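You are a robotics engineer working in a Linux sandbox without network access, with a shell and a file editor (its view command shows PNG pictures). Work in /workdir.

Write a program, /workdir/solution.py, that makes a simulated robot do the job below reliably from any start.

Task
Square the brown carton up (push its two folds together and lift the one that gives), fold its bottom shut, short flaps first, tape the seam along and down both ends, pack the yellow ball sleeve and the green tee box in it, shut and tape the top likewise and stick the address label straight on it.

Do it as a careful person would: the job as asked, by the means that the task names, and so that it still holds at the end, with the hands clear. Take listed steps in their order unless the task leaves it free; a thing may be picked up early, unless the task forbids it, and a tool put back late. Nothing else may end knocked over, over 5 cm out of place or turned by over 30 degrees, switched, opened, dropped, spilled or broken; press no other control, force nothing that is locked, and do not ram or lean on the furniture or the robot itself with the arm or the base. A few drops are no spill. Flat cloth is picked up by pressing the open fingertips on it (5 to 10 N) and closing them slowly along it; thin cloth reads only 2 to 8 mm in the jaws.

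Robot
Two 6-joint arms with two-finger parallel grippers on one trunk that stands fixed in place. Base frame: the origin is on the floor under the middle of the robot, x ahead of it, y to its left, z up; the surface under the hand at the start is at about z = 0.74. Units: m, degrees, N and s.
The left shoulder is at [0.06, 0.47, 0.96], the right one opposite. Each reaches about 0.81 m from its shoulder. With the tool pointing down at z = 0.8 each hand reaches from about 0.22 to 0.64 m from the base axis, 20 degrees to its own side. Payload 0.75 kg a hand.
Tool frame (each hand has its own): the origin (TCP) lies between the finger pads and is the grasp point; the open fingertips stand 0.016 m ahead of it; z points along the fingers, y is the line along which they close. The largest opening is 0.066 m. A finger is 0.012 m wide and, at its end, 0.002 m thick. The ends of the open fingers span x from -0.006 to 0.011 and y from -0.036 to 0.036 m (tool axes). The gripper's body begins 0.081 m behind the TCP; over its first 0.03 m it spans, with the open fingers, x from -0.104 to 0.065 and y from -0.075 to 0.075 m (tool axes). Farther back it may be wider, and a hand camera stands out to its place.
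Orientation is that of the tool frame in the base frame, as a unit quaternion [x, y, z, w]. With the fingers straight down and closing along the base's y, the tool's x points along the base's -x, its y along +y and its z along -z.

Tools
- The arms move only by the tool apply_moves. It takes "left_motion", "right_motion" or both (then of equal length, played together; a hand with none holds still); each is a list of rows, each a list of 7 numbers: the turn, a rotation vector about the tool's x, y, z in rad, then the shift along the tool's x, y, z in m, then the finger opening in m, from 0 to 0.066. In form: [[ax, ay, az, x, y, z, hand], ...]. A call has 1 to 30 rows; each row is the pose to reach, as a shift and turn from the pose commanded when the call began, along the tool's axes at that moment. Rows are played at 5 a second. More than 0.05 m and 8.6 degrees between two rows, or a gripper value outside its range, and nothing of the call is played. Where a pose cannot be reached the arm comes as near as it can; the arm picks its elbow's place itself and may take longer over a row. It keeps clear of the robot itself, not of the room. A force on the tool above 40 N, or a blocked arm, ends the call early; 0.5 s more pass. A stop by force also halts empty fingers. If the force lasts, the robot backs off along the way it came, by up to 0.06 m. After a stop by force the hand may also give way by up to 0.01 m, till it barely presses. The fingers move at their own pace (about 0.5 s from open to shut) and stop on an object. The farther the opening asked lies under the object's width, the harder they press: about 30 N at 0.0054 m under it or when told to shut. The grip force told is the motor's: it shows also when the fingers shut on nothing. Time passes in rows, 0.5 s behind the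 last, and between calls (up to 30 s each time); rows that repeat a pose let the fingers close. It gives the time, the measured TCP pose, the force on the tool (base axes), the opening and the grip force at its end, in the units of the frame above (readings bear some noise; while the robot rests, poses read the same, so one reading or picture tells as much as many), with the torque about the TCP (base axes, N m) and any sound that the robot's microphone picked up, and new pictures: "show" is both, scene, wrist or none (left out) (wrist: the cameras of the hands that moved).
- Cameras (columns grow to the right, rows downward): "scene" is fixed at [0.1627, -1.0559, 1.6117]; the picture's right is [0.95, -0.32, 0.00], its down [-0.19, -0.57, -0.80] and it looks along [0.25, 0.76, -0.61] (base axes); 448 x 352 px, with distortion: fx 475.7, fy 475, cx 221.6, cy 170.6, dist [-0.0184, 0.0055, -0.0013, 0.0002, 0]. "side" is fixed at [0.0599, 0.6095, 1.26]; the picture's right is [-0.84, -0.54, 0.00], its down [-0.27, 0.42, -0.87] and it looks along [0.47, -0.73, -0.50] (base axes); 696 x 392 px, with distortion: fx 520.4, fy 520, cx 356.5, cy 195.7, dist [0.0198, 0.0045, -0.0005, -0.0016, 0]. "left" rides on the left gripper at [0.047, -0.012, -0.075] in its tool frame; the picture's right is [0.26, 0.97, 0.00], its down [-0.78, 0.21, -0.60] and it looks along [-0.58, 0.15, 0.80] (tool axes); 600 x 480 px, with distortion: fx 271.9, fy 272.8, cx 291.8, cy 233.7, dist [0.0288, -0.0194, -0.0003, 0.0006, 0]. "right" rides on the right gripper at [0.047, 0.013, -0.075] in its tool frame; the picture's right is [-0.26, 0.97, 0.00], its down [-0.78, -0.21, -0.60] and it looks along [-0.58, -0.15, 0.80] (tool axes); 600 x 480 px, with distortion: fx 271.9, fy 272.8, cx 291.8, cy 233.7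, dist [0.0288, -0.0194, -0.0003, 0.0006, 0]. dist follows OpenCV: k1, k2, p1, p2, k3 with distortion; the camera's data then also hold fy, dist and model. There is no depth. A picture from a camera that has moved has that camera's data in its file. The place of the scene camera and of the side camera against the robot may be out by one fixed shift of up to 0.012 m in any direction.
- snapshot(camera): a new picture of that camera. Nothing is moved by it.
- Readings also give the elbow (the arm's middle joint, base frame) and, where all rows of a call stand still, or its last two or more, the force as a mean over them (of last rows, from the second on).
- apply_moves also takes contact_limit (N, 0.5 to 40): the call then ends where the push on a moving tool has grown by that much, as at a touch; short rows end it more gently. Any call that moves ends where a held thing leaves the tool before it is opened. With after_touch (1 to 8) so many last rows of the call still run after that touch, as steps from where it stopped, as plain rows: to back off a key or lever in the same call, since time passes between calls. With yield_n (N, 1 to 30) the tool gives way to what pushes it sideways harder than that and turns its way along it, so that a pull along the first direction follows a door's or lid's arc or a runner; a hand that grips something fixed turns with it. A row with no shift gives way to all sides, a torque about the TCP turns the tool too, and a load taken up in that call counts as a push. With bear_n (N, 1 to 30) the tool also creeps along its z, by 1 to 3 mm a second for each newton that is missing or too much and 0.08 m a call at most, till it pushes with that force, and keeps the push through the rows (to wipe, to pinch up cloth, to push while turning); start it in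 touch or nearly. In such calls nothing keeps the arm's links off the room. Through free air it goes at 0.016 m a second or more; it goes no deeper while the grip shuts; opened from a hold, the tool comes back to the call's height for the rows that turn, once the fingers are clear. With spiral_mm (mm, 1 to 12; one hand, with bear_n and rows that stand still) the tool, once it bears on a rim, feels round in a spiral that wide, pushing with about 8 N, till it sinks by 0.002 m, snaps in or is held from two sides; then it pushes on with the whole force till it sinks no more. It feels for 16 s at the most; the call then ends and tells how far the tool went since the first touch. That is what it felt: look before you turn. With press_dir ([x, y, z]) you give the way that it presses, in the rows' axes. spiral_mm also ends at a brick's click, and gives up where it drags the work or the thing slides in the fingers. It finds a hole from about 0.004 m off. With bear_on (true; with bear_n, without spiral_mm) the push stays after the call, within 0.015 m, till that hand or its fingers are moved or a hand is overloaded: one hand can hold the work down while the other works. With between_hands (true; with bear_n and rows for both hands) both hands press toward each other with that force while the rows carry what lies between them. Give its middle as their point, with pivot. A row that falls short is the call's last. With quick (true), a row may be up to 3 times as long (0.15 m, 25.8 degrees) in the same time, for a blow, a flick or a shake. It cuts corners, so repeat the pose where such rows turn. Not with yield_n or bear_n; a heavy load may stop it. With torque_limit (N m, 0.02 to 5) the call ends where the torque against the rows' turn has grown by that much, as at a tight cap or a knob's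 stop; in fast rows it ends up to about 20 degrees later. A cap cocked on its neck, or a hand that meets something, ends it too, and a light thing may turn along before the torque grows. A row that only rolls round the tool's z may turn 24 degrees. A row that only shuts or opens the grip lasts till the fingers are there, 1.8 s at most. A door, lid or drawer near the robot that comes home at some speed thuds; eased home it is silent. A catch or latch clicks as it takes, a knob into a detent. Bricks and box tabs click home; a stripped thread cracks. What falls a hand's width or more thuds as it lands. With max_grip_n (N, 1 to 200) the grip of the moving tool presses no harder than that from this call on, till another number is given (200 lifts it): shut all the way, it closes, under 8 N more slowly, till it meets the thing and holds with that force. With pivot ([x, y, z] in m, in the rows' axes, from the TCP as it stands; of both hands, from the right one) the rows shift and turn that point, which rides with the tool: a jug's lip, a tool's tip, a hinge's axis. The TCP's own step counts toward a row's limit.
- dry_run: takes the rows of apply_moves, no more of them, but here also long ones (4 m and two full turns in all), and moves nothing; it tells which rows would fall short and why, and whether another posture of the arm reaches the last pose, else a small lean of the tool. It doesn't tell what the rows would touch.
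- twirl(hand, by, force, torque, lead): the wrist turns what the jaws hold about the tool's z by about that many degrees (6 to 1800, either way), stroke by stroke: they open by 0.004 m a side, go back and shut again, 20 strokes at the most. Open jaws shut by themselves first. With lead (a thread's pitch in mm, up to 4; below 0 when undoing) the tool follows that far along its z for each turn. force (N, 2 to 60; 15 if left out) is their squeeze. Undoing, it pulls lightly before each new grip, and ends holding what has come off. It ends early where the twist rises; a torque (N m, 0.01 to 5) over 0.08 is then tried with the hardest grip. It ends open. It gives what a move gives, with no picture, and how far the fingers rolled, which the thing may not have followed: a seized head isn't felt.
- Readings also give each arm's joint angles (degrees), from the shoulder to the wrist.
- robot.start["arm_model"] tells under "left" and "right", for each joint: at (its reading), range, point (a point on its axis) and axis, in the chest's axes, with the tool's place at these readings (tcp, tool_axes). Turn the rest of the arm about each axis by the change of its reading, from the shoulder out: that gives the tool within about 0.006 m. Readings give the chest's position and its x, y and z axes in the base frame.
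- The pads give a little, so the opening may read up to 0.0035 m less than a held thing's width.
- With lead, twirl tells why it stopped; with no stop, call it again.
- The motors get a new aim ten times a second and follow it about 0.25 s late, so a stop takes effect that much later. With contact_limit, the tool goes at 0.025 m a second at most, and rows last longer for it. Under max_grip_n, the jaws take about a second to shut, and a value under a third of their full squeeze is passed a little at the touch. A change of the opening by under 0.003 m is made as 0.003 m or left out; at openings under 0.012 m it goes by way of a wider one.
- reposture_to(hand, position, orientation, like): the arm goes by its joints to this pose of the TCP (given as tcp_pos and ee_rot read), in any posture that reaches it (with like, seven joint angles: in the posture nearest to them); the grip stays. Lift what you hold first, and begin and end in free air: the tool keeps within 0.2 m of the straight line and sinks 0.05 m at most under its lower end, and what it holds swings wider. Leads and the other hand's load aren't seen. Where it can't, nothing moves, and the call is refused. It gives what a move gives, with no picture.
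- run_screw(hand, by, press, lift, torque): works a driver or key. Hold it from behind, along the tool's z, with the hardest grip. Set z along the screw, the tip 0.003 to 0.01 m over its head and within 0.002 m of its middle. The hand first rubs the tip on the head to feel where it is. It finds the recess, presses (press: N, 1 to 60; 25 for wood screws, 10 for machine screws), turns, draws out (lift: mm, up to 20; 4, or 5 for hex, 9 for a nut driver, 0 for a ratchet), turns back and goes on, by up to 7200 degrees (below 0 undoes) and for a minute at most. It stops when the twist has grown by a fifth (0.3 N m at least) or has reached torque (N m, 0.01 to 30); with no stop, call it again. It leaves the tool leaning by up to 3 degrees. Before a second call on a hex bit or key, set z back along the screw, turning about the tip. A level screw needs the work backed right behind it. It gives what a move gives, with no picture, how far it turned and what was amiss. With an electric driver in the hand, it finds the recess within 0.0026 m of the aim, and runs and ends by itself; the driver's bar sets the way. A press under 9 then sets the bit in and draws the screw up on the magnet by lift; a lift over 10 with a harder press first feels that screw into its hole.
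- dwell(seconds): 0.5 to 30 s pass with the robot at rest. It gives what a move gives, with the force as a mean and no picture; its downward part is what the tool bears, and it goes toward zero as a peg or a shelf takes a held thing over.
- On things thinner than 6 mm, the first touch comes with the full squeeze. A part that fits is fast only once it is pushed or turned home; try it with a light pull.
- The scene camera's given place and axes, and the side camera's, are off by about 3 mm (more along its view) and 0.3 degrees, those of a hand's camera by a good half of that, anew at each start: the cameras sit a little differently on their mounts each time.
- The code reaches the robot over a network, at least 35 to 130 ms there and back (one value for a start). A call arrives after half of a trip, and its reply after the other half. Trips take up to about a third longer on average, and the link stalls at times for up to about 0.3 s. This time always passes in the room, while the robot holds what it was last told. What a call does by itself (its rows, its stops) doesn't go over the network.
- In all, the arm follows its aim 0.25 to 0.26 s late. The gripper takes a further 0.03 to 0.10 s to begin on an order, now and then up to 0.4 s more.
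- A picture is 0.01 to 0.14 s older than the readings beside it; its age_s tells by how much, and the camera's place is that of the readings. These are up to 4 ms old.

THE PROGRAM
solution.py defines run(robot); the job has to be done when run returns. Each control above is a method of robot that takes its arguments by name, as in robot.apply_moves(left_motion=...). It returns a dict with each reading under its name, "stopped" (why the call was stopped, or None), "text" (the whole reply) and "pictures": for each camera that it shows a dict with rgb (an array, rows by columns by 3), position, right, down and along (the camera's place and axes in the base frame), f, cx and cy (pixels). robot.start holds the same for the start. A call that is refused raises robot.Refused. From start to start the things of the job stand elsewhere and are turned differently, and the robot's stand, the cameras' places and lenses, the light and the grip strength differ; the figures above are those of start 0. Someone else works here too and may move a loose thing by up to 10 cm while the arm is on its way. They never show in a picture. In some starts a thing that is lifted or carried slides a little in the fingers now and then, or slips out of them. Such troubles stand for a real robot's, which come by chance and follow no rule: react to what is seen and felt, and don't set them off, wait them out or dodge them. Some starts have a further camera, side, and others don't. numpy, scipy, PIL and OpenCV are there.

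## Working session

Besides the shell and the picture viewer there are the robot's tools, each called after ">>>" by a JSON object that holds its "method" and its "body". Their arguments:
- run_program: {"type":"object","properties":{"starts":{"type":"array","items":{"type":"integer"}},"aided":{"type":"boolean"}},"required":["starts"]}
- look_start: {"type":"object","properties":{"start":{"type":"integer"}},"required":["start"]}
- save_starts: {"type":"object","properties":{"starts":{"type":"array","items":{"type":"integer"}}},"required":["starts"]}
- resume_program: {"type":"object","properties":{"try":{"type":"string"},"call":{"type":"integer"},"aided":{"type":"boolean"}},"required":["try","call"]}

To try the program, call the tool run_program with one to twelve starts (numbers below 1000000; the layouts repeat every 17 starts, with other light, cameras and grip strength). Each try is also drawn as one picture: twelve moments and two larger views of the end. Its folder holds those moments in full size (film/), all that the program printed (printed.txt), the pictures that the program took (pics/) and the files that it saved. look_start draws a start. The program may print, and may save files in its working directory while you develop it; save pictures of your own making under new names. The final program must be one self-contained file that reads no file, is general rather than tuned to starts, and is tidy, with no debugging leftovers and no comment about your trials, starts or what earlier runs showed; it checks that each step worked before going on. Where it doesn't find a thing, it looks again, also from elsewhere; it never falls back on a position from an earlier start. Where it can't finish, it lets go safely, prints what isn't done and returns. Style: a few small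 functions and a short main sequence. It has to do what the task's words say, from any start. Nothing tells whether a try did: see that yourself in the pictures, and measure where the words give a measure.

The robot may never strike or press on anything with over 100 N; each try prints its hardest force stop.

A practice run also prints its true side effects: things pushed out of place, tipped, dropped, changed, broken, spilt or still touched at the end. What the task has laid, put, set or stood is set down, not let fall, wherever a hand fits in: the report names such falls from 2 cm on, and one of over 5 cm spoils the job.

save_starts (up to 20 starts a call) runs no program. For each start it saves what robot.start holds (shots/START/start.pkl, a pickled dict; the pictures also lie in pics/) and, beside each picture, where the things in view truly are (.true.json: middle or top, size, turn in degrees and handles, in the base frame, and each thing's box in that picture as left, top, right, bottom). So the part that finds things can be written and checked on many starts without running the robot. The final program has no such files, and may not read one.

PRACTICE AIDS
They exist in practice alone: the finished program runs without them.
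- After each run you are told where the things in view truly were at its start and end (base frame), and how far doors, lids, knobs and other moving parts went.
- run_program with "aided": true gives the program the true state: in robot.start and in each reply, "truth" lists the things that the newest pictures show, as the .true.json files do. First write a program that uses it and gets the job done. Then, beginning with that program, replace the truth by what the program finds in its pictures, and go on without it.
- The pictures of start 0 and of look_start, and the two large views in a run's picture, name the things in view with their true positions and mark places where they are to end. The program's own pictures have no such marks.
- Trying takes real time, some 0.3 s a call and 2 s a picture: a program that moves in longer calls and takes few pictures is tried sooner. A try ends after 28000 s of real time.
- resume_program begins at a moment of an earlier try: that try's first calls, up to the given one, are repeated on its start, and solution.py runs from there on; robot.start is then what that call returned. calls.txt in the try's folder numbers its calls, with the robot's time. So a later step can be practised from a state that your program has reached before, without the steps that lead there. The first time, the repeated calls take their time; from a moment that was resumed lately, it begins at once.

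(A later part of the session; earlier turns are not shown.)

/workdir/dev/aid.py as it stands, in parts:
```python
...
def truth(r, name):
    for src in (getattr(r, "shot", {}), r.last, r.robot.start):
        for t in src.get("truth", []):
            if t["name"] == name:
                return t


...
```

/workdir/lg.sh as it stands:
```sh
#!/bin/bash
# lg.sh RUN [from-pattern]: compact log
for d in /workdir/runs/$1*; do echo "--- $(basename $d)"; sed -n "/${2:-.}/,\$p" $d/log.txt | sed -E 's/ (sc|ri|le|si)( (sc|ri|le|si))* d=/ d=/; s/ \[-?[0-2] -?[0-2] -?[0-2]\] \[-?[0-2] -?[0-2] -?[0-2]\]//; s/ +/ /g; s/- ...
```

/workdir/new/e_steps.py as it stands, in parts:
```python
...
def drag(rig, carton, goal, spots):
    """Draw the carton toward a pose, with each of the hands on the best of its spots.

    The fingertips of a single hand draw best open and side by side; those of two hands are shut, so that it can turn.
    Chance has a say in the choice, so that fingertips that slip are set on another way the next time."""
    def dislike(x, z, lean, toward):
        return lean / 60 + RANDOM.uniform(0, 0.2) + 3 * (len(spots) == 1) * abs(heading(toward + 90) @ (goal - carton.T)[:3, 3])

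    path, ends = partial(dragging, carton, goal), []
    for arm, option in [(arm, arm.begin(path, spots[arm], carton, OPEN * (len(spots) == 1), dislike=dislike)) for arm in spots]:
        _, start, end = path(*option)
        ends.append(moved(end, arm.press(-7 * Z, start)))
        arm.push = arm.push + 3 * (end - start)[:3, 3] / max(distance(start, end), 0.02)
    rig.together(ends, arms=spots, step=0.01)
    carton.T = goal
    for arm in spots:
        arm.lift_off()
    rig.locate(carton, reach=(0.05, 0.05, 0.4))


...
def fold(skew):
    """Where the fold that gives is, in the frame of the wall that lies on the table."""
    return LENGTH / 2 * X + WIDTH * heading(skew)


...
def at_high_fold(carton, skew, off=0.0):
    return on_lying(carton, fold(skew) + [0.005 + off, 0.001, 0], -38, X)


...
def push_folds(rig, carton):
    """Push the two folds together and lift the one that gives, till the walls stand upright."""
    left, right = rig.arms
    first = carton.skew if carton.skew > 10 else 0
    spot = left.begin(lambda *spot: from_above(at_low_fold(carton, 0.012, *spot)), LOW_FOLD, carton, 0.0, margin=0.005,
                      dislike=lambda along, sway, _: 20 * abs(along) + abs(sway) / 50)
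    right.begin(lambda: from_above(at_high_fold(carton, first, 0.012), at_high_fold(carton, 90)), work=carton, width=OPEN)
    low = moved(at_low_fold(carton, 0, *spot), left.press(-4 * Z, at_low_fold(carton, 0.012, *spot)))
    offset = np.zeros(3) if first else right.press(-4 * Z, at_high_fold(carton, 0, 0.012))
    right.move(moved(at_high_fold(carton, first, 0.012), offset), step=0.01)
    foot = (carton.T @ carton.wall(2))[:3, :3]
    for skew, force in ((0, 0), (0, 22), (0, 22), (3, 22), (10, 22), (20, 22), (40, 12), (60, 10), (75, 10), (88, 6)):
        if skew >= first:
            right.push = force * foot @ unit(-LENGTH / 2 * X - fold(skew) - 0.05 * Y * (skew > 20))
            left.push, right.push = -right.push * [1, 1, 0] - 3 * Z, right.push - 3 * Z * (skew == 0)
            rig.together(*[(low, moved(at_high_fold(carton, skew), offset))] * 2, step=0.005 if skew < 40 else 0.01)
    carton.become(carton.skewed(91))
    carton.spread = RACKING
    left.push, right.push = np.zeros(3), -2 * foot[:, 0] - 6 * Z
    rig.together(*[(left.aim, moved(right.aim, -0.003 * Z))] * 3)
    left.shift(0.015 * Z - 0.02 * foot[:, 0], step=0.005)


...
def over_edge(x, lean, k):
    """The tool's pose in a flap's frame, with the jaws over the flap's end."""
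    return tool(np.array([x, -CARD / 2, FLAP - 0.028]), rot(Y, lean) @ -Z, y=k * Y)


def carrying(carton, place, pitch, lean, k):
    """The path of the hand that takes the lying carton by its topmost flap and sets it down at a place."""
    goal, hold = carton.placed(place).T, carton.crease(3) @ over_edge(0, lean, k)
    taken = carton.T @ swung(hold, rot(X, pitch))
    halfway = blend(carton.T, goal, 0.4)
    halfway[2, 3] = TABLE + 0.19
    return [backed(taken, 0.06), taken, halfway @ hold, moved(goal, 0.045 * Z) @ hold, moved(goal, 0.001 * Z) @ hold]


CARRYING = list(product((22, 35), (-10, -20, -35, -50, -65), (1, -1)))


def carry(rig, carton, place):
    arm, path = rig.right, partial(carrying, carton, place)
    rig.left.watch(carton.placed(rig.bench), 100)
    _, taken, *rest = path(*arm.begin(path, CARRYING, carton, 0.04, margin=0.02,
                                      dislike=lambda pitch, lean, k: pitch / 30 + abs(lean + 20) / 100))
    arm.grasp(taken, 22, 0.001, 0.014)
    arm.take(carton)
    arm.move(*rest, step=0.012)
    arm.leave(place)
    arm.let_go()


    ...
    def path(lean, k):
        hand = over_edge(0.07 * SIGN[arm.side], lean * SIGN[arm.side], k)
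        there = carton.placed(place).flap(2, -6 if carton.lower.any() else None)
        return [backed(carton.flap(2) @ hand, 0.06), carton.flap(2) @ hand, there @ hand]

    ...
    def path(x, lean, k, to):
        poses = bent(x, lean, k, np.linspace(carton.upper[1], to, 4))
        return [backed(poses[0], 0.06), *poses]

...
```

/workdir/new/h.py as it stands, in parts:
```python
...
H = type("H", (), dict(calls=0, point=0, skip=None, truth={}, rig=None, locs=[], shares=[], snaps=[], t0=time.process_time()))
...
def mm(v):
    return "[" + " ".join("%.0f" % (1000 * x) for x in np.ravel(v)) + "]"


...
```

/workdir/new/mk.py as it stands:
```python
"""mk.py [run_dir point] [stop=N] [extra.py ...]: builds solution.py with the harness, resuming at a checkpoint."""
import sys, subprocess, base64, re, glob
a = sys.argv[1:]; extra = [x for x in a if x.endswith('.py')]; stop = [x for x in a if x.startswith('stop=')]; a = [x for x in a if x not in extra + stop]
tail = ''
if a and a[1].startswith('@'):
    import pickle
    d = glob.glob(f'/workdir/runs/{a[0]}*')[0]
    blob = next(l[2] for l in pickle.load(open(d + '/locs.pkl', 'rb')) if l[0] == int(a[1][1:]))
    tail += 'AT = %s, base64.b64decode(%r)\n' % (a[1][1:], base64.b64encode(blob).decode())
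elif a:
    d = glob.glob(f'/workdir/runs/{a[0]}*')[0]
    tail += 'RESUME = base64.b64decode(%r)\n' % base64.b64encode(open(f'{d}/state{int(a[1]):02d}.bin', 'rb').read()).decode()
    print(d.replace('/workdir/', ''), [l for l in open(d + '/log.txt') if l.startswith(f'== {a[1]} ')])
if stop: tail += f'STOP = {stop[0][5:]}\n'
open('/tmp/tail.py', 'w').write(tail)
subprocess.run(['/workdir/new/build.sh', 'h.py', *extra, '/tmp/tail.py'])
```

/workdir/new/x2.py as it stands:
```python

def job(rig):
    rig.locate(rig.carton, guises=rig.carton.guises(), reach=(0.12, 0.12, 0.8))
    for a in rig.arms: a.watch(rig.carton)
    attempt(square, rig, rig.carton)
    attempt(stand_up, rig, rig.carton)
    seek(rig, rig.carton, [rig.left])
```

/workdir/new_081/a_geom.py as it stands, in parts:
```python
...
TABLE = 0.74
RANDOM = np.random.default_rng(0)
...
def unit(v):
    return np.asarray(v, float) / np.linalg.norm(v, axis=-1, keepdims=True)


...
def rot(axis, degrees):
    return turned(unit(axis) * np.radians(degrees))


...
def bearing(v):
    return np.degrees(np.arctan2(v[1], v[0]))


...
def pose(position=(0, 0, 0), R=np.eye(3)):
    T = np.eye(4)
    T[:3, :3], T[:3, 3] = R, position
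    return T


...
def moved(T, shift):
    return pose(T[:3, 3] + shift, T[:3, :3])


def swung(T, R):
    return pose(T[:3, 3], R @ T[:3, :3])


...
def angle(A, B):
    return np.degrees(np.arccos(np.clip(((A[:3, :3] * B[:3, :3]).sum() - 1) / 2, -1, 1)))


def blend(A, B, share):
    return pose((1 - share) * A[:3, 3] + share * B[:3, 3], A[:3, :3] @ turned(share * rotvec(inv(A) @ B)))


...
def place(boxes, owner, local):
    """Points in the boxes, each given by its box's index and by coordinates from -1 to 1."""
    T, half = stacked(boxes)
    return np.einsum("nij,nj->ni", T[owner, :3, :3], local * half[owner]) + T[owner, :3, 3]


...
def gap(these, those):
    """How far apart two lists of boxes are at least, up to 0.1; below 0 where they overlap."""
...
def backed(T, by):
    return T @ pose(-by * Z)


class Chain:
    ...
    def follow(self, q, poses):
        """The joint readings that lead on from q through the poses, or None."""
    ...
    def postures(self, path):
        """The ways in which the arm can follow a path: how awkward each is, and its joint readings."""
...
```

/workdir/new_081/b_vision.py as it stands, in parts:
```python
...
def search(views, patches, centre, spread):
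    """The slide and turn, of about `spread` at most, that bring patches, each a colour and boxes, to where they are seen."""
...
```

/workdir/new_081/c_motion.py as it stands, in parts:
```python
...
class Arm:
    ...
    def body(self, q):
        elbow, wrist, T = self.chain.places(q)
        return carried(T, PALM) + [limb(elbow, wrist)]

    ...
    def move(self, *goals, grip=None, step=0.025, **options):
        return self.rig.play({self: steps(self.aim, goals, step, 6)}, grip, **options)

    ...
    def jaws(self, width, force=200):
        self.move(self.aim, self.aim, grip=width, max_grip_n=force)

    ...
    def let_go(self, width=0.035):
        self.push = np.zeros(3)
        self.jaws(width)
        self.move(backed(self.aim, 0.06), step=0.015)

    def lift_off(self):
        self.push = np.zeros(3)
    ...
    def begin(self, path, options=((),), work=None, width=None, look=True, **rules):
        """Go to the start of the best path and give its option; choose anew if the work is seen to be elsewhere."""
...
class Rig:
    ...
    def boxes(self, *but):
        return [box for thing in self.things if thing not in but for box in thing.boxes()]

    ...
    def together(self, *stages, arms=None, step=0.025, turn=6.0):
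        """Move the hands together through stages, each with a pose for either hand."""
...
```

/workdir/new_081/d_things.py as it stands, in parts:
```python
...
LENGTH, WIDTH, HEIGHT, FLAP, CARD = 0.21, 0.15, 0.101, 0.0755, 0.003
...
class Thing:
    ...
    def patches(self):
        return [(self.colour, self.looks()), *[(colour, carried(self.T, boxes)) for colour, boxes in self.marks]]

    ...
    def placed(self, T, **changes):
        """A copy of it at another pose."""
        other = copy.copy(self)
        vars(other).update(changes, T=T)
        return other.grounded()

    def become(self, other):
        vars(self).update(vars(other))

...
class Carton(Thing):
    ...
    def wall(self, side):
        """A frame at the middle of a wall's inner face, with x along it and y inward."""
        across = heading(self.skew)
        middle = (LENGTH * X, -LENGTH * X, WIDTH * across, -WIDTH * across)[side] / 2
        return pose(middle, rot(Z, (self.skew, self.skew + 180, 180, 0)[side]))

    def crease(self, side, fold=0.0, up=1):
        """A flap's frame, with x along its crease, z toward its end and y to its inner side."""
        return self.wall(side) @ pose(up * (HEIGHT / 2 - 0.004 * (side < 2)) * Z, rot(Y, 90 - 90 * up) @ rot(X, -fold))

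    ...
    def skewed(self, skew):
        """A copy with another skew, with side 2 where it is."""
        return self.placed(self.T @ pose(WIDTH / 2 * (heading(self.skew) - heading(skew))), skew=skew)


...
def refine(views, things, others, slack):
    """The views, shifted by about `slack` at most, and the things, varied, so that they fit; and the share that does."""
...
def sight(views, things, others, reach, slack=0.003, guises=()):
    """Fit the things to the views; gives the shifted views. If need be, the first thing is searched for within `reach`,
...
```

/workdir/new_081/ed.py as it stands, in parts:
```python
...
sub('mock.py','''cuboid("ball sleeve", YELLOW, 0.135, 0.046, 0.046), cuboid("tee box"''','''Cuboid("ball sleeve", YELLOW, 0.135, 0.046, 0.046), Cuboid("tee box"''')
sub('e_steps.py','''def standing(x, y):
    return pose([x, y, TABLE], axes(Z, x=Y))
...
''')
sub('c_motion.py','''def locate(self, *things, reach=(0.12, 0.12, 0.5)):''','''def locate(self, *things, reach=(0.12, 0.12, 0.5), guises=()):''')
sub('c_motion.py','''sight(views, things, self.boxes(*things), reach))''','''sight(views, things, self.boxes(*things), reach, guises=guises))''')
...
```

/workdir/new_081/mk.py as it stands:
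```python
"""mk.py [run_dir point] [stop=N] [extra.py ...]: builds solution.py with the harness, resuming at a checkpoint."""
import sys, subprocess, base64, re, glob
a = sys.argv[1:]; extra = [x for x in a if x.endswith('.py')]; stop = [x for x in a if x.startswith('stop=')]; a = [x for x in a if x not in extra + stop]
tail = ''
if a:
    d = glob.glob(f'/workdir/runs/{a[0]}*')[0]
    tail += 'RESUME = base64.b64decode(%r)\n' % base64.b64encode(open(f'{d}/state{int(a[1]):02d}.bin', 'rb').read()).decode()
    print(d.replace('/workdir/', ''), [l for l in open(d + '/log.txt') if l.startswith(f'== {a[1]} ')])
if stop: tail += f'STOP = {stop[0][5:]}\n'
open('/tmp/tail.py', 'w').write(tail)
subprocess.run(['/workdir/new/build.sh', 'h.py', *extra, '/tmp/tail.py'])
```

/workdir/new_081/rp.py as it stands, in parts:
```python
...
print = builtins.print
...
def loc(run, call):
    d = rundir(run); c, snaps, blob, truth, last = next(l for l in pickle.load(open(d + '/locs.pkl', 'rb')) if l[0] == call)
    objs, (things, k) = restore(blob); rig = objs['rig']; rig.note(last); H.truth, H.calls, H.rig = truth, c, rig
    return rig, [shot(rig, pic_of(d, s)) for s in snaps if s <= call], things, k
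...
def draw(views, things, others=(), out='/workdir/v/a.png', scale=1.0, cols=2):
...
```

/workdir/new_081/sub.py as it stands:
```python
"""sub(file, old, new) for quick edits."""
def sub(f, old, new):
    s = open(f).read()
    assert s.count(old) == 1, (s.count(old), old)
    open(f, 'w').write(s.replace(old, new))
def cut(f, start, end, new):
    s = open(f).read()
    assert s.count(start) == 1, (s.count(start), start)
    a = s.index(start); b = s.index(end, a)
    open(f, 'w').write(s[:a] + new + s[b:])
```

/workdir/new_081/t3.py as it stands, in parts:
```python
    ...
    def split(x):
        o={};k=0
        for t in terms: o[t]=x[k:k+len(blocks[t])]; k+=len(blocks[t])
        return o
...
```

>>> {"method": "resume_program", "body": {"try": "runs/086_start20", "call": 334, "aided": true}}

```text
start 20: the program ran to its end; ended at 495 s after 29 calls; force stops 0; side effects: none; picture: runs/090_start20/film.png
truly, at the start (base frame, m): brown carton middle [0.513, -0.203, 0.742], turned -71.0 degrees; yellow ball sleeve middle [0.392, 0.049, 0.763], turned 103.0 degrees; brown carton inside top [0.471, -0.217, 0.818], turned -71.0 degrees; green tee box middle [0.508, 0.063, 0.755], turned 39.0 degrees; address label middle [0.613, 0.077, 0.815], turned -98.0 degrees; brown carton left bottom flap middle [0.423, -0.202, 0.748], turned to 0.0 degrees (shut 90.0, open 0.0); brown carton front bottom flap middle [0.429, -0.232, 0.742], turned to 0.0 degrees (shut 90.0, open 0.0); brown carton back bottom flap middle [0.478, -0.373, 0.751], turned to 0.0 degrees (shut 90.0, open 0.0); brown carton left wall middle [0.503, -0.174, 0.748], turned to 2.0 degrees (shut 90.0, open 0.0); brown carton right bottom flap middle [0.492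, -0.401, 0.744], turned to -0.0 degrees (shut 90.0, open 0.0); brown carton back wall middle [0.562, -0.344, 0.751], turned to 178.0 degrees (shut 90.0, open 0.0); brown carton left top flap middle [0.583, -0.146, 0.748], turned to 0.0 degrees (shut 90.0, open 0.0); brown carton front top flap middle [0.597, -0.173, 0.742], turned to 0.0 degrees (shut 90.0, open 0.0); brown carton back top flap middle [0.646, -0.315, 0.751], turned to 0.0 degrees (shut 90.0, open 0.0); label feeder middle [0.648, 0.072, 0.777], turned -98.0 degrees; red tape gun middle [0.56, -0.551, 0.769], turned 24.0 degrees
truly, at the end (base frame, m): brown carton middle [0.426, -0.029, 0.742], turned -73.0 degrees; yellow ball sleeve middle [0.489, 0.339, 0.763], turned -179.0 degrees; brown carton inside top [0.383, -0.042, 0.818], turned -73.0 degrees; green tee box middle [0.547, 0.251, 0.755], turned -180.0 degrees; address label middle [0.613, 0.077, 0.815], turned -98.0 degrees; brown carton back bottom flap middle [0.373, -0.16, 0.85], turned to -3.5 degrees (shut 90.0, open 0.0); brown carton right bottom flap middle [0.392, -0.208, 0.793], turned to -0.1 degrees (shut 90.0, open 0.0); brown carton back wall middle [0.458, -0.134, 0.848], turned to 136.9 degrees (shut 90.0, open 0.0); brown carton right wall middle [0.474, -0.183, 0.794], turned to 43.1 degrees (shut 90.0, open 0.0); brown carton front bottom flap middle [0.341, -0.055, 0.742], turned to 1.1 degrees (shut 90.0, open 0.0); brown carton left bottom flap middle [0.329, -0.005, 0.796], turned to 0.4 degrees (shut 90.0, open 0.0); brown carton back top flap middle [0.543, -0.107, 0.849], turned to -1.1 degrees (shut 90.0, open 0.0); brown carton left wall middle [0.41, 0.02, 0.796], turned to 43.1 degrees (shut 90.0, open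 0.0); brown carton right top flap middle [0.554, -0.157, 0.794], turned to 1.1 degrees (shut 90.0, open 0.0); brown carton front top flap middle [0.51, -0.003, 0.743], turned to 1.2 degrees (shut 90.0, open 0.0); brown carton left top flap middle [0.491, 0.046, 0.797], turned to -1.3 degrees (shut 90.0, open 0.0)
truly, parts that move: brown carton left bottom flap turns from 90 (shut) to 0 (open) degrees: 0 at the start, 0 to 0.4 on the way, 0.4 at the end; brown carton front bottom flap turns from 90 (shut) to 0 (open) degrees: 0 at the start, 0 to 1.2 on the way, 1.1 at the end; brown carton back bottom flap turns from 90 (shut) to 0 (open) degrees: 0 at the start, -16.4 to 0.3 on the way, -3.5 at the end; brown carton left wall turns from 90 (shut) to 0 (open) degrees: 2 at the start, 2 to 101.5 on the way, 43.1 at the end; brown carton right bottom flap turns from 90 (shut) to 0 (open) degrees: -0 at the start, -0.1 to -0 on the way, -0.1 at the end; brown carton back wall turns from 90 (shut) to 0 (open) degrees: 178 at the start, 78.5 to 178 on the way, 136.9 at the end; brown carton left top flap turns from 90 (shut) to 0 (open) degrees: 0 at the start, -1.4 to 0.1 on the way, -1.3 at the end; brown carton front top flap turns from 90 (shut) to 0 (open) degrees: 0 at the start, 0 to 2.4 on the way, 1.2 at the end
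```

```bash
cd /workdir && ./lg.sh 090 | head -50
```

```text
--- 090_start20
 #340 see job 0.08 0.35 0.13 0.97 d=217 [431 44] 78 sk 45 err [1 0 0] 0 w44
== 1 square #343 t=428 cpu=3
 why: 20 of 20 options have postures
 why: 0.09 [22, -65, 1] body -15 body furniture1 -10 front carton -9
 why: 0.09 [35, -65, 1] body -15 body furniture1 -3 front carton -11
 #352 see square/carry 0.97 d=1 [432 45] 78 sk 45 err [2 1 0] 0 w44
 r square/carry cost 3.57 [35, -35, -1] [ 83 25 116 79 -46 68]
 #355 grasp r square/carry w=6.5 f=20
Beginning a step anew, as the right hand cannot follow its path.
FAILED #363 <run_path>.Failed: the is lost
```

```bash
cd /workdir && tail -n 5 runs/090*/log.txt | cut -c1-200; tail -n 12 runs/090*/calls.txt | tr '\n' ';'; cd new; cat > t8.py <<'E'
from rp import *
rig, views, things, k = loc('090_start20', 352)
sight(views, things, rig.boxes(*things), (0.1,0.1,0.5))
c = rig.carton; place = c.placed(rig.squaring_place, skew=2.0).skewed(c.skew).T
print(mm(place[:3,3]), mm(c.T[:3,3]), angle(place, c.T))
for o in CARRYING:
    p = carrying(c, place, *o)
    for cost, qs in rig.right.chain.postures(p):
        print(o, round(cost,2), np.degrees(qs[0]).round(), np.degrees(qs[-1]).round(), 'room', [round(1000*gap([b for q in qs for b in rig.right.body(q)], bs)) for bs in ([rig.furniture[0]], [rig.furniture[1]], c.boxes())])
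E
python3 t8.py | head -14
```

```text
  r square/carry cost 3.57 [35, -35, -1] [ 83  25 116  79 -46  68]
  #355 grasp r square/carry w=6.5 f=20
Beginning a step anew, as the right hand cannot follow its path.
FAILED #363 <run_path>.Failed: the carton is lost

352 436.4 s snapshot;353 437.7 s apply_moves;354 439.3 s apply_moves;355 441.2 s apply_moves;356 447.6 s apply_moves;357 448.7 s apply_moves;358 449.6 s apply_moves;359 450.6 s apply_moves;360 451.9 s reposture_to;361 474.4 s reposture_to;362 493.5 s reposture_to;363 494.8 s reposture_to;[433 -74 796] [432 45 796] 31.82326830657727
(22, -10, 1) 0.13 [ 90.  44.  84. -74.  77.  41.] [  63.   40.  141. -150.   91.   91.] room [36, -14, 28]
(22, -10, 1) 0.35 [  90.   44.   84.  106.  -77. -139.] [ 63.  40. 141.  30. -91. -89.] room [36, -14, 28]
(22, -10, -1) 0.15 [  90.   44.   84.  -74.   77. -139.] [  63.   40.  141. -150.   91.  -89.] room [36, -14, 28]
(22, -10, -1) 0.33 [ 90.  44.  84. 106. -77.  41.] [ 63.  40. 141.  30. -91.  91.] room [36, -14, 28]
(22, -20, 1) 1.32 [ 90.  38.  98. -84.  68.  51.] [  54.   40.  143. -169.   94.   91.] room [36, -15, 31]
(22, -20, 1) 0.63 [  90.   38.   98.   96.  -68. -129.] [ 54.  40. 143.  11. -94. -89.] room [36, -15, 31]
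(22, -20, -1) 1.34 [  90.   38.   98.  -84.   68. -129.] [  54.   40.  143. -169.   94.  -89.] room [36, -15, 31]
(22, -20, -1) 0.61 [ 90.  38.  98.  96. -68.  51.] [ 54.  40. 143.  11. -94.  91.] room [36, -15, 31]
(22, -35, 1) 0.58 [  87.   32.  115.   73.  -59. -110.] [ 39.  40. 143. -19. -94. -91.] room [36, -17, 8]
(22, -35, -1) 0.57 [ 87.  32. 115.  73. -59.  70.] [ 39.  40. 143. -19. -94.  89.] room [36, -17, 22]
(22, -50, 1) 0.17 [ 80.  30. 127.  43. -59. -88.] [ 27.  40. 138. -46. -89. -89.] room [36, -19, -9]
(22, -50, -1) 0.17 [ 80.  30. 127.  43. -59.  92.] [ 27.  40. 138. -46. -89.  91.] room [36, -19, 8]
(22, -65, 1) 0.09 [ 69.  32. 134.  12. -68. -73.] [ 20.  41. 129. -68. -86. -81.] room [36, -9, -15]
```

```bash
cd /workdir/new && python3 - <<'E'
from sub import *
f = 'e_steps.py'
cut(f, 'def carrying(carton', 'CARRYING = ', '''def carrying(carton, place, pitch, lean, k):
    """The path of the hand that takes the lying carton by its topmost flap and draws it to a place, or stands it there."""
    goal, hold = carton.placed(place).T, carton.crease(3) @ over_edge(0, lean, k)
    taken = swung(hold, rot(X, pitch))
    halfway = blend(carton.T, goal, 0.4)
    halfway[2, 3] = TABLE + 0.19
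    way = [halfway @ hold, moved(goal, 0.045 * Z) @ hold, moved(goal, 0.001 * Z) @ hold] if goal[2, 2] > 0.9 else [goal @ taken]
    return [backed(carton.T @ taken, 0.06), carton.T @ taken, *way, backed(way[-1], 0.06)]


''')
sub(f, "_, taken, *rest = path(*arm.begin(path, CARRYING, carton, 0.04, margin=0.02,\n                                      dislike", "_, taken, *rest, _ = path(*arm.begin(path, CARRYING, carton, 0.04, margin=0.02,\n                                         dislike")
sub('c_motion.py', '''        self.jaws(width)
        self.move(backed(self.aim, 0.06), step=0.015)
''', '''        self.jaws(width)
        ways = [moved(backed(self.aim, back), up * Z) for back, up in ((0.06, 0), (0.06, 0.02), (0.04, 0.04), (0, 0.06))]
        self.move(next((T for T in ways if self.chain.follow(self.goal, [blend(self.aim, T, 0.5), T])), self.aim), step=0.015)
''')
E
python3 mk.py 086_start20 @334 x2.py
```

```text
(no output)
```

>>> {"method": "resume_program", "body": {"try": "runs/086_start20", "call": 334, "aided": true}}

```text
start 20: the program ran to its end; ended at 842 s after 369 calls; force stops 0; side effects: none; picture: runs/091_start20/film.png
truly, at the start (base frame, m): brown carton middle [0.513, -0.203, 0.742], turned -71.0 degrees; yellow ball sleeve middle [0.392, 0.049, 0.763], turned 103.0 degrees; brown carton inside top [0.471, -0.217, 0.818], turned -71.0 degrees; green tee box middle [0.508, 0.063, 0.755], turned 39.0 degrees; address label middle [0.613, 0.077, 0.815], turned -98.0 degrees; brown carton left bottom flap middle [0.423, -0.202, 0.748], turned to 0.0 degrees (shut 90.0, open 0.0); brown carton front bottom flap middle [0.429, -0.232, 0.742], turned to 0.0 degrees (shut 90.0, open 0.0); brown carton back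 bottom flap middle [0.478, -0.373, 0.751], turned to 0.0 degrees (shut 90.0, open 0.0); brown carton left wall middle [0.503, -0.174, 0.748], turned to 2.0 degrees (shut 90.0, open 0.0); brown carton right bottom flap middle [0.492, -0.401, 0.744], turned to -0.0 degrees (shut 90.0, open 0.0); brown carton back wall middle [0.562, -0.344, 0.751], turned to 178.0 degrees (shut 90.0, open 0.0); brown carton left top flap middle [0.583, -0.146, 0.748], turned to 0.0 degrees (shut 90.0, open 0.0); brown carton front top flap middle [0.597, -0.173, 0.742], turned to 0.0 degrees (shut 90.0, open 0.0); brown carton back top flap middle [0.646, -0.315, 0.751], turned to 0.0 degrees (shut 90.0, open 0.0); label feeder middle [0.648, 0.072, 0.777], turned -98.0 degrees; red tape gun middle [0.56, -0.551, 0.769], turned 24.0 degrees
truly, at the end (base frame, m): brown carton middle [0.415, -0.064, 0.742], turned -64.0 degrees; yellow ball sleeve middle [0.489, 0.339, 0.763], turned -179.0 degrees; brown carton inside top [0.375, -0.083, 0.818], turned -64.0 degrees; green tee box middle [0.547, 0.251, 0.755], turned -180.0 degrees; address label middle [0.613, 0.077, 0.815], turned -98.0 degrees; brown carton back wall middle [0.478, -0.195, 0.782], turned to 166.1 degrees (shut 90.0, open 0.0); brown carton back bottom flap middle [0.398, -0.233, 0.787], turned to -8.3 degrees (shut 90.0, open 0.0); brown carton back top flap middle [0.558, -0.157, 0.783], turned to -1.1 degrees (shut 90.0, open 0.0); brown carton right wall middle [0.492, -0.225, 0.76], turned to 13.9 degrees (shut 90.0, open 0.0); brown carton right top flap middle [0.569, -0.188, 0.761], turned to 1.2 degrees (shut 90.0, open 0.0); brown carton right bottom flap middle [0.416, -0.261, 0.76], turned to -0.2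 degrees (shut 90.0, open 0.0); brown carton left wall middle [0.401, -0.034, 0.764], turned to 13.9 degrees (shut 90.0, open 0.0); brown carton front bottom flap middle [0.335, -0.102, 0.742], turned to 0.2 degrees (shut 90.0, open 0.0); brown carton front top flap middle [0.495, -0.025, 0.743], turned to 1.2 degrees (shut 90.0, open 0.0); brown carton left bottom flap middle [0.325, -0.071, 0.764], turned to 0.2 degrees (shut 90.0, open 0.0); brown carton left top flap middle [0.478, 0.003, 0.764], turned to -1.1 degrees (shut 90.0, open 0.0)
truly, parts that move: brown carton left bottom flap turns from 90 (shut) to 0 (open) degrees: 0 at the start, 0 to 0.4 on the way, 0.2 at the end; brown carton front bottom flap turns from 90 (shut) to 0 (open) degrees: 0 at the start, 0 to 1.2 on the way, 0.2 at the end; brown carton back bottom flap turns from 90 (shut) to 0 (open) degrees: 0 at the start, -23.5 to 0.3 on the way, -8.3 at the end; brown carton left wall turns from 90 (shut) to 0 (open) degrees: 2 at the start, 2 to 44.3 on the way, 13.9 at the end; brown carton right bottom flap turns from 90 (shut) to 0 (open) degrees: -0 at the start, -0.2 to -0 on the way, -0.2 at the end; brown carton back wall turns from 90 (shut) to 0 (open) degrees: 178 at the start, 135.7 to 178 on the way, 166.1 at the end; brown carton left top flap turns from 90 (shut) to 0 (open) degrees: 0 at the start, -1.9 to 0 on the way, -1.1 at the end; brown carton front top flap turns from 90 (shut) to 0 (open) degrees: 0 at the start, 0 to 2.7 on the way, 1.2 at the end
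```

```bash
cd /workdir && ./lg.sh 091 | head -50
```

```text
--- 091_start20
 #340 see job 0.08 0.35 0.14 0.98 d=217 [431 44] 78 sk 45 err [2 0 0] 0 w44
== 1 square #343 t=428 cpu=3
 why: 20 of 20 options have postures
 why: 0.08 [35, -65, 1] body -15 body furniture1 -3 front carton -21
 why: 0.08 [35, -50, 1] body -8 body furniture1 -1 front carton -22
 #353 see square/carry 0.96 d=1 [432 43] 78 sk 45 err [2 -1 0] 0 w44
 r square/carry cost 2.39 [35, -10, 1] [ 87 38 85 -63 69 33]
 #356 grasp r square/carry w=4.0 f=23
 #367 LOST square/push_folds [0.18, 0.24, 0.24, 0.26] sc ri le si err [58 12 -17] 1 w33
 l square/push_folds cost 0.15 [0, 0, -1] [ 42 26 120 -69 -20 -41]
Beginning a step anew, as the is not to be seen.
 #380 see job 0.04 0.94 d=200 [405 -205] 132 sk 21 err [1 1 0] 1 w22
 why: 20 of 20 options have postures
 why: 0.08 [35, -65, -1] body -54 body tape gun 4 body furniture0 -7 front carton -24
 why: 0.09 [35, -50, -1] body -48 front carton -30
 #392 see square/carry 0.97 d=3 [404 -207] 131 sk 22 err [1 -1 0] 0 w22
 r square/carry cost 4.40 [35, -10, 1] [-10 13 156 -74 -52 -71]
 #395 grasp r square/carry w=4.0 f=26
 #405 see square/push_folds 0.95 d=16 [437 -91] 109 sk 16 err [1 0 0] 0 w16 b 0 0 0 -6
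 #411 see square/push_folds 0.97 d=2 [438 -92] 108 sk 16 err [2 0 0] -1 w16 b 0 0 0 -6
 l square/push_folds cost 0.07 [0, 0, -1] [ 41 26 119 -73 -22 -39]
 #420 see square/push_folds 0.92 d=7 [-1 -3 2] [1 3 -2] [434 -96] 109 sk 17 err [-2 -5 0] 0 w16 b 0 0 0 -6
 r square/push_folds cost 0.17 [] [ 9 34 84 37 73 -115]
 #423 press l square/push_folds [0 0 3] [ 2. -1. -2.]
 #440 LOST square/overbend [0.22, 0.3, 0.32, 0.08] sc ri le si err [-3 4 0] 0 w16 b 0 0 0 -6
 l square/overbend cost 0.09 [] [ 48 18 90 20 41 -34]
Beginning a step anew, as the is not to be seen.
 #451 see job 0.36 0.11 0.98 d=188 [439 -101] 109 sk 16 err [2 -1 0] 0 w16 b 0 0 0 -6
 #461 see square/push_folds 0.95 d=2 [440 -100] 109 sk 16 err [2 0 0] 0 w16 b 0 0 0 -6
 l square/push_folds cost 0.13 [0, 0, -1] [ 43 27 118 -73 -20 -37]
 #468 see square/push_folds 0.92 d=2 [440 -101] 109 sk 16 err [3 -1 0] 0 w16 b 0 0 0 -6
 r square/push_folds cost 0.14 [] [ 8 37 83 37 73 -118]
 #470 press l square/push_folds [0 0 1] [-6. 8. 12.]
 #487 LOST square/overbend [0.24, 0.31, 0.32, 0.14] sc ri le si err [4 17 0] -3 w16 b 0 0 0 -6
 l square/overbend cost 0.09 [] [ 48 19 88 19 42 -32]
Beginning a step anew, as the is not to be seen.
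 #498 see job 0.35 0.21 0.98 d=200 [442 -117] 112 sk 17 err [2 -1 0] 0 w16 b 0 0 0 -6
 #508 see square/push_folds 0.94 d=2 [442 -116] 112 sk 17 err [2 0 0] 0 w16 b 0 0 0 -6
 l square/push_folds cost 0.23 [0, 0, -1] [ 47 28 116 -65 -16 -40]
 #515 see square/push_folds 0.92 d=3 [443 -119] 112 sk 17 err [3 -2 0] 0 w16 b 0 0 0 -6
 r square/push_folds cost 0.14 [] [ 7 40 77 35 78 -119]
 #518 press l square/push_folds [0 0 2] [ 0. -1. -1.]
 #534 LOST square/overbend [0.44, 0.12, 0.26, 0.34] sc ri le si err [3 17 0] -4 w17 b 0 0 0 -6
 l square/overbend cost 0.07 [] [ 51 21 85 15 41 -23]
Beginning a step anew, as the is not to be seen.
 #545 see job 0.45 0.29 0.98 d=200 [446 -134] 116 sk 17 err [2 -1 0] 0 w17 b 0 0 0 -6
 #555 see square/push_folds 0.9 d=1 [446 -134] 116 sk 17 err [2 0 0] 0 w17 b 0 0 0 -6
 l square/push_folds cost 0.53 [0, -20, 1] [ 44 32 108 85 27 -23]
 #561 see square/push_folds 0.83 d=7 [441 -139] 116 sk 18 err [-3 -6 0] 0 w17 b 0 0 0 -6
```

```bash
cd /workdir/new && python3 - <<'E'
from sub import *
f = 'e_steps.py'
cut(f, 'def carrying(carton', 'CARRYING = ', '''def carrying(carton, place, pitch, lean, k):
    """The path of the hand that takes the lying carton by its topmost flap and sets it down at a place."""
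    goal, hold = carton.placed(place).T, carton.crease(3) @ over_edge(0, lean, k)
    taken, halfway = swung(hold, rot(X, pitch)), blend(carton.T, goal, 0.4)
    halfway[2, 3] = TABLE + 0.19
    down = moved(goal, 0.001 * Z) @ (hold if goal[2, 2] > 0.9 else taken)
    return [backed(carton.T @ taken, 0.06), carton.T @ taken, halfway @ hold, moved(goal, 0.045 * Z) @ hold, down, backed(down, 0.06)]


''')
cut(f, '    for skew, force in ((0, 0), (0, 22)', '    carton.become(carton.skewed(91))', '''    rig.together(*[(low, moved(at_high_fold(carton, first), offset))] * 2, step=0.005)
    for skew in [first, first, first + 3] + [skew for skew in (10, 20, 40, 60, 75, 88) if skew > first + 6]:
        force = np.interp(skew, (20, 40, 75, 88), (22, 12, 10, 6))
        right.push = force * foot @ unit(-LENGTH / 2 * X - fold(skew) - 0.05 * Y * (skew > 20))
        left.push, right.push = -right.push * [1, 1, 0] - 3 * Z, right.push - 3 * Z * (skew == 0)
        rig.together(*[(low, moved(at_high_fold(carton, skew), offset))] * 2, step=0.005 if skew < 40 else 0.01)
''')
sub(f, "    offset = np.zeros(3) if first else right.press", "    offset = RANDOM.uniform(-0.004, 0) * Z if first else right.press")
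sub(f, "    foot = (carton.T @ carton.wall(2))[:3, :3]\n    rig.together", "    rig.together")
sub(f, "    first = carton.skew if carton.skew > 10 else 0\n", "    first = carton.skew if carton.skew > 5 else 0\n")
sub(f, "    for skew in [first, first, first + 3]", "    foot = (carton.T @ carton.wall(2))[:3, :3]\n    for skew in [first, first, first + 3]")
E
python3 mk.py 086_start20 @334 x2.py
```

```text
(no output)
```

>>> {"method": "resume_program", "body": {"try": "runs/086_start20", "call": 334, "aided": true}}

```text
start 20: the program ran to its end; ended at 614 s after 172 calls; force stops 0; side effects: none; picture: runs/092_start20/film.png
truly, at the start (base frame, m): brown carton middle [0.513, -0.203, 0.742], turned -71.0 degrees; yellow ball sleeve middle [0.392, 0.049, 0.763], turned 103.0 degrees; brown carton inside top [0.471, -0.217, 0.818], turned -71.0 degrees; green tee box middle [0.508, 0.063, 0.755], turned 39.0 degrees; address label middle [0.613, 0.077, 0.815], turned -98.0 degrees; brown carton left bottom flap middle [0.423, -0.202, 0.748], turned to 0.0 degrees (shut 90.0, open 0.0); brown carton front bottom flap middle [0.429, -0.232, 0.742], turned to 0.0 degrees (shut 90.0, open 0.0); brown carton back bottom flap middle [0.478, -0.373, 0.751], turned to 0.0 degrees (shut 90.0, open 0.0); brown carton left wall middle [0.503, -0.174, 0.748], turned to 2.0 degrees (shut 90.0, open 0.0); brown carton right bottom flap middle [0.492, -0.401, 0.744], turned to -0.0 degrees (shut 90.0, open 0.0); brown carton back wall middle [0.562, -0.344, 0.751], turned to 178.0 degrees (shut 90.0, open 0.0); brown carton left top flap middle [0.583, -0.146, 0.748], turned to 0.0 degrees (shut 90.0, open 0.0); brown carton front top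 flap middle [0.597, -0.173, 0.742], turned to 0.0 degrees (shut 90.0, open 0.0); brown carton back top flap middle [0.646, -0.315, 0.751], turned to 0.0 degrees (shut 90.0, open 0.0); label feeder middle [0.648, 0.072, 0.777], turned -98.0 degrees; red tape gun middle [0.56, -0.551, 0.769], turned 24.0 degrees
truly, at the end (base frame, m): brown carton middle [0.337, -0.021, 0.866], turned -91.0 degrees; yellow ball sleeve middle [0.489, 0.339, 0.763], turned -179.0 degrees; brown carton inside top [0.414, -0.022, 0.911], turned -91.0 degrees; green tee box middle [0.547, 0.251, 0.755], turned -180.0 degrees; address label middle [0.613, 0.077, 0.815], turned -98.0 degrees; brown carton back bottom flap middle [0.489, -0.059, 0.955], turned to -4.1 degrees (shut 90.0, open 0.0); brown carton right bottom flap middle [0.41, -0.147, 0.951], turned to -0.1 degrees (shut 90.0, open 0.0); brown carton back wall middle [0.486, -0.059, 0.866], turned to 104.1 degrees (shut 90.0, open 0.0); brown carton front bottom flap middle [0.338, -0.021, 0.955], turned to 0.7 degrees (shut 90.0, open 0.0); brown carton left bottom flap middle [0.414, 0.066, 0.951], turned to 0.4 degrees (shut 90.0, open 0.0); brown carton right wall middle [0.41, -0.147, 0.866], turned to 75.9 degrees (shut 90.0, open 0.0); brown carton left wall middle [0.414, 0.067, 0.866], turned to 75.9 degrees (shut 90.0, open 0.0); brown carton back top flap middle [0.487, -0.059, 0.778], turned to -0.9 degrees (shut 90.0, open 0.0); brown carton right top flap middle [0.41, -0.146, 0.782], turned to 1.2 degrees (shut 90.0, open 0.0); brown carton front top flap middle [0.338, -0.021, 0.778], turned to 1.5 degrees (shut 90.0, open 0.0); brown carton left top flap middle [0.414, 0.067, 0.782], turned to -1.3 degrees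 (shut 90.0, open 0.0)
truly, parts that move: brown carton left bottom flap turns from 90 (shut) to 0 (open) degrees: 0 at the start, 0 to 0.4 on the way, 0.4 at the end; brown carton front bottom flap turns from 90 (shut) to 0 (open) degrees: 0 at the start, 0 to 1.2 on the way, 0.7 at the end; brown carton back bottom flap turns from 90 (shut) to 0 (open) degrees: 0 at the start, -22.9 to 0.3 on the way, -4.1 at the end; brown carton left wall turns from 90 (shut) to 0 (open) degrees: 2 at the start, 2 to 134 on the way, 75.9 at the end; brown carton right bottom flap turns from 90 (shut) to 0 (open) degrees: -0 at the start, -0.1 to -0 on the way, -0.1 at the end; brown carton back wall turns from 90 (shut) to 0 (open) degrees: 178 at the start, 46 to 178 on the way, 104.1 at the end; brown carton left top flap turns from 90 (shut) to 0 (open) degrees: 0 at the start, -1.6 to 0 on the way, -1.3 at the end; brown carton front top flap turns from 90 (shut) to 0 (open) degrees: 0 at the start, 0 to 3.1 on the way, 1.5 at the end
```

```bash
cd /workdir && ./lg.sh 092 | grep -v "why:" | head -40
```

```text
--- 092_start20
 #340 see job 0.09 0.36 0.15 0.98 d=217 [431 44] 78 sk 45 err [1 0 0] 0 w44
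== 1 square #343 t=428 cpu=3
 #353 see square/carry 0.96 d=1 [432 43] 78 sk 45 err [2 -1 0] 0 w44
 r square/carry cost 2.40 [35, -10, 1] [ 87 38 85 -63 69 33]
 #356 grasp r square/carry w=4.0 f=15
 #368 see square/push_folds 0.95 d=17 [428 -72] 110 sk 37 err [3 -2 0] 0 w36 b 0 0 1 -7
 #374 see square/push_folds 0.95 d=3 [427 -70] 110 sk 36 err [1 0 0] 0 w36 b 0 0 1 -7
 l square/push_folds cost 0.07 [0, 0, -1] [ 42 25 122 -66 -21 -44]
 #384 see square/push_folds 0.93 d=2 [428 -70] 110 sk 36 err [2 0 0] 0 w36 b 0 0 1 -7
 r square/push_folds cost 0.21 [] [ 15 30 81 -143 -77 72]
 #386 press l square/push_folds [0 0 1] [-4. 4. 8.]
 #406 LOST square/overbend [0.3, 0.28, 0.3, 0.26] sc ri le si err [0 6 0] -1 w36 b 0 0 1 -7
 l square/overbend cost 0.09 [] [ 48 15 94 20 40 -33]
Beginning a step anew, as the is not to be seen.
 #419 see job 0.36 0.28 0.96 d=144 [429 -76] 110 sk 36 err [1 0 0] -1 w36 b 0 0 1 -7
 #429 see square/push_folds 0.98 d=1 [429 -76] 110 sk 37 err [1 -1 0] -1 w36 b 0 0 1 -7
 l square/push_folds cost 0.13 [0, 0, -1] [ 43 25 122 -66 -20 -44]
 #436 see square/push_folds 0.93 d=2 [431 -77] 110 sk 36 err [3 -1 0] -1 w36 b 0 0 1 -7
 r square/push_folds cost 0.13 [] [ 12 32 81 37 77 -111]
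 #438 press l square/push_folds [0 0 0] [-5. 7. 10.]
 #456 see square/overbend 0.95 d=18 [413 -25] 109 sk 97 err [2 3 0] -1 w97 b 0 0 1 -7
 #462 see square/overbend 0.95 d=1 [413 -26] 109 sk 97 err [2 2 0] -1 w97 b 0 0 1 -7
 l square/overbend cost 0.04 [] [ 47 17 91 20 41 -33]
 #465 press l square/overbend [0 0 4] [-2. 1. 0.]
 #467 press r square/overbend [0 0 1] [ 2. 4. 16.]
 #481 see job/square 0.9 d=6 [421 -50] 110 sk 79 err [3 1 0] 0 w78 b 0 0 1 -7
== 2 stand_up #482 t=586 cpu=17
 #494 see stand_up/carry 0.92 d=1 [420 -49] 110 sk 78 err [2 2 0] 0 w78 b 0 0 1 -7
 r stand_up/carry cost 1.27 [22, -20, 1] [ 69 6 149 -146 48 83]
 #497 grasp r stand_up/carry w=8.3 f=22
 #506 see job 0.94 d=11 [413 -39] 89 sk 75 [ 1 1 1 -4] err [3 3 0] 0 w76 b 0 0 1 -4
```

```bash
cd /workdir && W=215 ./lg.sh 086_start22 "tape_strip tape gun" | head -28; grep -h "take_gun cost" runs/08[16]*/log.txt | cut -d' ' -f5-7 | sort | uniq -c | sort -k4 | awk '{printf "%s ", $0}' | tr -s ' '; echo; grep -h "roll_up carton" runs/08[16]*/log.txt | grep -o "dir.*" | cut -c1-70 | head -24
```

```text
--- 086_start22
== 11 tape_strip tape gun #470 t=614 cpu=119
 #477 see tape_strip/take_gun tape gun 0.79 0.77 d=1 [512 -583] -6 err [-6 1 0] 1 tilt 0
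 r tape_strip/take_gun cost 0.21 [18] [-18 10 115 2 36 -15]
 #480 grasp r tape_strip/take_gun w=21.8 f=22
 #482 press l tape/tape_strip [0 0 1] [-1. 3. 18.]
 #483 REFUSED reposture_to it found no way there; nothing moved
 r tape_strip/roll_up cost 0.18 [] [ 53 -30 117 -49 61 -115]
 #490 see tape_strip/roll_up 0.68 0.78 0.81 d=9 [341 -121] 91 sk 89 err [-5 2 0] 0 w90 b 90 91 90 90 t 3 - 0 1 err [-3 -3 1] dir -1 5 grip [-61 -20 -6] [ 0.52 0.06 0.85]
 #504 see tape_strip/roll_along 0.77 0.83 d=2 [339 -122] 91 sk 90 err [-6 1 0] 0 w90 b 90 91 90 90 t 3 - 0 1 err [-6 -5 4] dir -1 0 grip [-69 -21 -5] [ 0.56 0.06 0.83]
 #506 press r tape_strip/roll_along [0 0 1] [0. 1. 8.]
 #508 move/play heard: snap
 #512 see tape_strip/roll_along 0.72 0.83 d=1 [340 -122] 91 sk 89 err [-6 1 0] 0 w90 b 90 91 90 90 t 3 - 0 1 err [-5 -5 0] dir -2 0 grip [-70 -21 -4] [ 0.55 0.07 0.83]
 r tape_strip/put_down cost 0.38 [] [-19 8 119 3 33 -17]
 #525 shows tape_strip/taped 0.89
 #530 shows tape_strip/taped 0.00
Beginning a step anew, as the tape has gaps.
 #536 see tape tape gun 0.97 d=4 [513 -586] -5 
 #542 see tape_strip/take_gun tape gun 0.78 0.78 d=6 [508 -586] -6 err [-8 0 0] 0 tilt 0
 r tape_strip/take_gun cost 0.23 [18] [-18 9 115 3 36 -17]
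 #545 grasp r tape_strip/take_gun w=21.8 f=21
 #547 press l tape/tape_strip [0 0 0] [0. 2. 18.]
 #550 travel/repose heard: thud
 #550 STOP roll_up/travel stopped (right hand): the held thing left the tool; the commanded pose is now the measured one
 r tape_strip/roll_up cost 0.18 [] [ 52 -30 117 -48 59 -117]
Beginning a step anew, as the right arm was stopped on its way.
 #559 LOST tape tape gun [0.0, 0.06, 0.09, 0.13] sc ri le si 
 #565 LOST tape tape gun [0.0, 0.11, 0.06, 0.07] sc ri le si 
 1 cost -0.18 [10] 1 cost -0.19 [10] 2 cost -0.17 [10] 1 cost -0.21 [18] 1 cost -0.23 [18] 1 cost -0.44 [26] 1 cost -0.45 [26] 1 cost -0.48 [26] 1 cost -0.49 [26] 1 cost -0.63 [34] 1 cost -0.66 [34] 2 cost -0.65 [34] 4 cost -0.64 [34] 7 cost -0.67 [34] 
dir -0 -1 grip [-59 -17 -4] [ 0.6 -0.  -0.8]
dir -1 -2 grip [-61 -19 21] [ 0.77  0.01 -0.63]
dir -1 -1 grip [-60 -18 1] [ 0.65 -0.01 -0.76]
dir -0 -1 grip [-58 -18 -4] [ 0.62 -0.01 -0.79]
dir -1 -0 grip [-61 -15 -2] [ 0.63 -0.03 -0.77]
dir -0 -0 grip [-61 -16 -2] [ 0.64 -0.02 -0.77]
dir -2 -1 grip [-60 -15 -3] [ 0.62 -0.04 -0.79]
dir -2 -1 grip [-60 -15 -1] [ 0.64 -0.03 -0.77]
dir -1 -1 grip [-59 -16 -2] [ 0.63 -0.03 -0.78]
dir -1 -0 grip [-60 -17 -5] [ 0.62 -0.02 -0.78]
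dir -1 -0 grip [-61 -17 -4] [ 0.62 -0.03 -0.78]
dir -1 -0 grip [-60 -16 -3] [ 0.63 -0.03 -0.78]
dir -1 5 grip [-61 -20 -6] [ 0.52 -0.06 -0.85]
dir -1 -0 grip [-60 -17 -3] [ 0.62 -0.01 -0.78]
dir 0 -1 grip [-60 -18 -2] [ 0.63 -0.01 -0.78]
dir -1 -1 grip [-59 -16 -3] [ 0.62 -0.01 -0.78]
dir -1 -1 grip [-58 -16 -3] [ 0.62 -0.01 -0.78]
```

```bash
cd /workdir && for f in $(grep -l "held thing left" runs/0[5-9]*/log.txt); do python3 - $f <<'E'
import sys, re, os
f = sys.argv[1]; L = open(f).read().splitlines(); d = os.path.dirname(f)
t = {int(l.split()[0]): float(l.split()[1]) for l in open(d + '/calls.txt') if l.split()[0].isdigit()}
g = None
for l in L:
    if m := re.match(r'\s*#(\d+) grasp (\w) (\S+)', l): g = m
    if 'held thing left' in l and 'STOP' in l and 'pinch' not in l and g:
        c = int(re.match(r'\s*#(\d+)', l)[1]); print(d[5:], g[3], l.split()[2], 'after %.1f s' % (t.get(c, 0) - t.get(int(g[1]), 0)))
E
done; grep -h "roll_up carton" runs/08[16]*/log.txt | sed -E 's/.*carton ([0-9. ]+) [a-z].*/\1/' | cut -c1-20 | tr '\n' '|'; grep -h "grasp r tape_strip" runs/08[16]*/log.txt | grep -o "w=.*" | sort | uniq -c | tr -s ' ' | tr '\n' '|'; cat runs/087*/log.txt 2>/dev/null | cut -c1-300
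```

```text
079_start16 tape_strip/take_gun tape_strip/take_gun after 3.2 s
079_start16 tape_strip/take_gun tape_strip/take_gun after 2.0 s
079_start9 park/pick put_down/travel after 7.9 s
080_start16 tape_strip/take_gun tape_strip/take_gun after 3.1 s
080_start16 tape_strip/take_gun tape_strip/take_gun after 2.2 s
080_start16 tape_strip/take_gun tape_strip/take_gun after 3.7 s
086_start22 tape_strip/take_gun roll_up/travel after 8.8 s
086_start25 pack/pick pack/pick after 2.6 s
086_start25 pack/pick pack/travel after 2.9 s
0.91 0.89|0.11 0.08 0.09 0.09 |0.87 0.9|0.92 0.95|0.92 0.92|0.92 0.91|0.91 0.97|0.89 0.96|0.89 0.95|0.94 0.95|0.89 0.95|0.88 0.93|0.68 0.78 0.81|0.96 0.98|0.93 0.92|0.92 0.95|0.76 0.9| 1 w=21.6 f=24| 3 w=21.7 f=33| 1 w=21.7 f=34| 1 w=21.8 f=21| 1 w=21.8 f=22| 3 w=21.8 f=24| 2 w=21.8 f=32| 4 w=21.8 f=33| 2 w=21.8 f=34|
```

```bash
cd /workdir/new && cat > t8.py <<'E'
from rp import *
rig, views, things, k = loc('086_start22', 559)
g = things[0]; print(mm(g.T[:3,3]), H.truth['red tape gun'])
for name, guess in (('same', g), ('flipped', g.placed(g.T @ pose(R=rot(X, 180))))):
    for _ in range(2):
        ch = search(views, guess.patches(), guess.T[:3,3], (0.3,0.3,np.pi))
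        v, (s,), share = refine(views, [guess.placed(ch @ guess.T)], rig.boxes(g), 0.003)
        print(name, mm(s.T[:3,3]), round(bearing(s.T[:3,0])), round(share,2))
draw(views, [s], scale=0.6, cols=2)
E
python3 t8.py
```

```text
[349 -382 769] {'name': 'red tape gun', 'centre': [0.487, -0.459, 1.05], 'size': [0.307, 0.125, 0.058], 'yaw': 43.0, 'tilt': 71, 'foot_top_z': [0.907, 1.194], 'handles': [[0.442, -0.51, 1.116]], 'call': 549}
same [302 -46 769] 21 0.0
same [298 -42 769] 36 0.0
flipped [310 -52 769] 54 0.0
flipped [297 -45 769] 37 0.0
```

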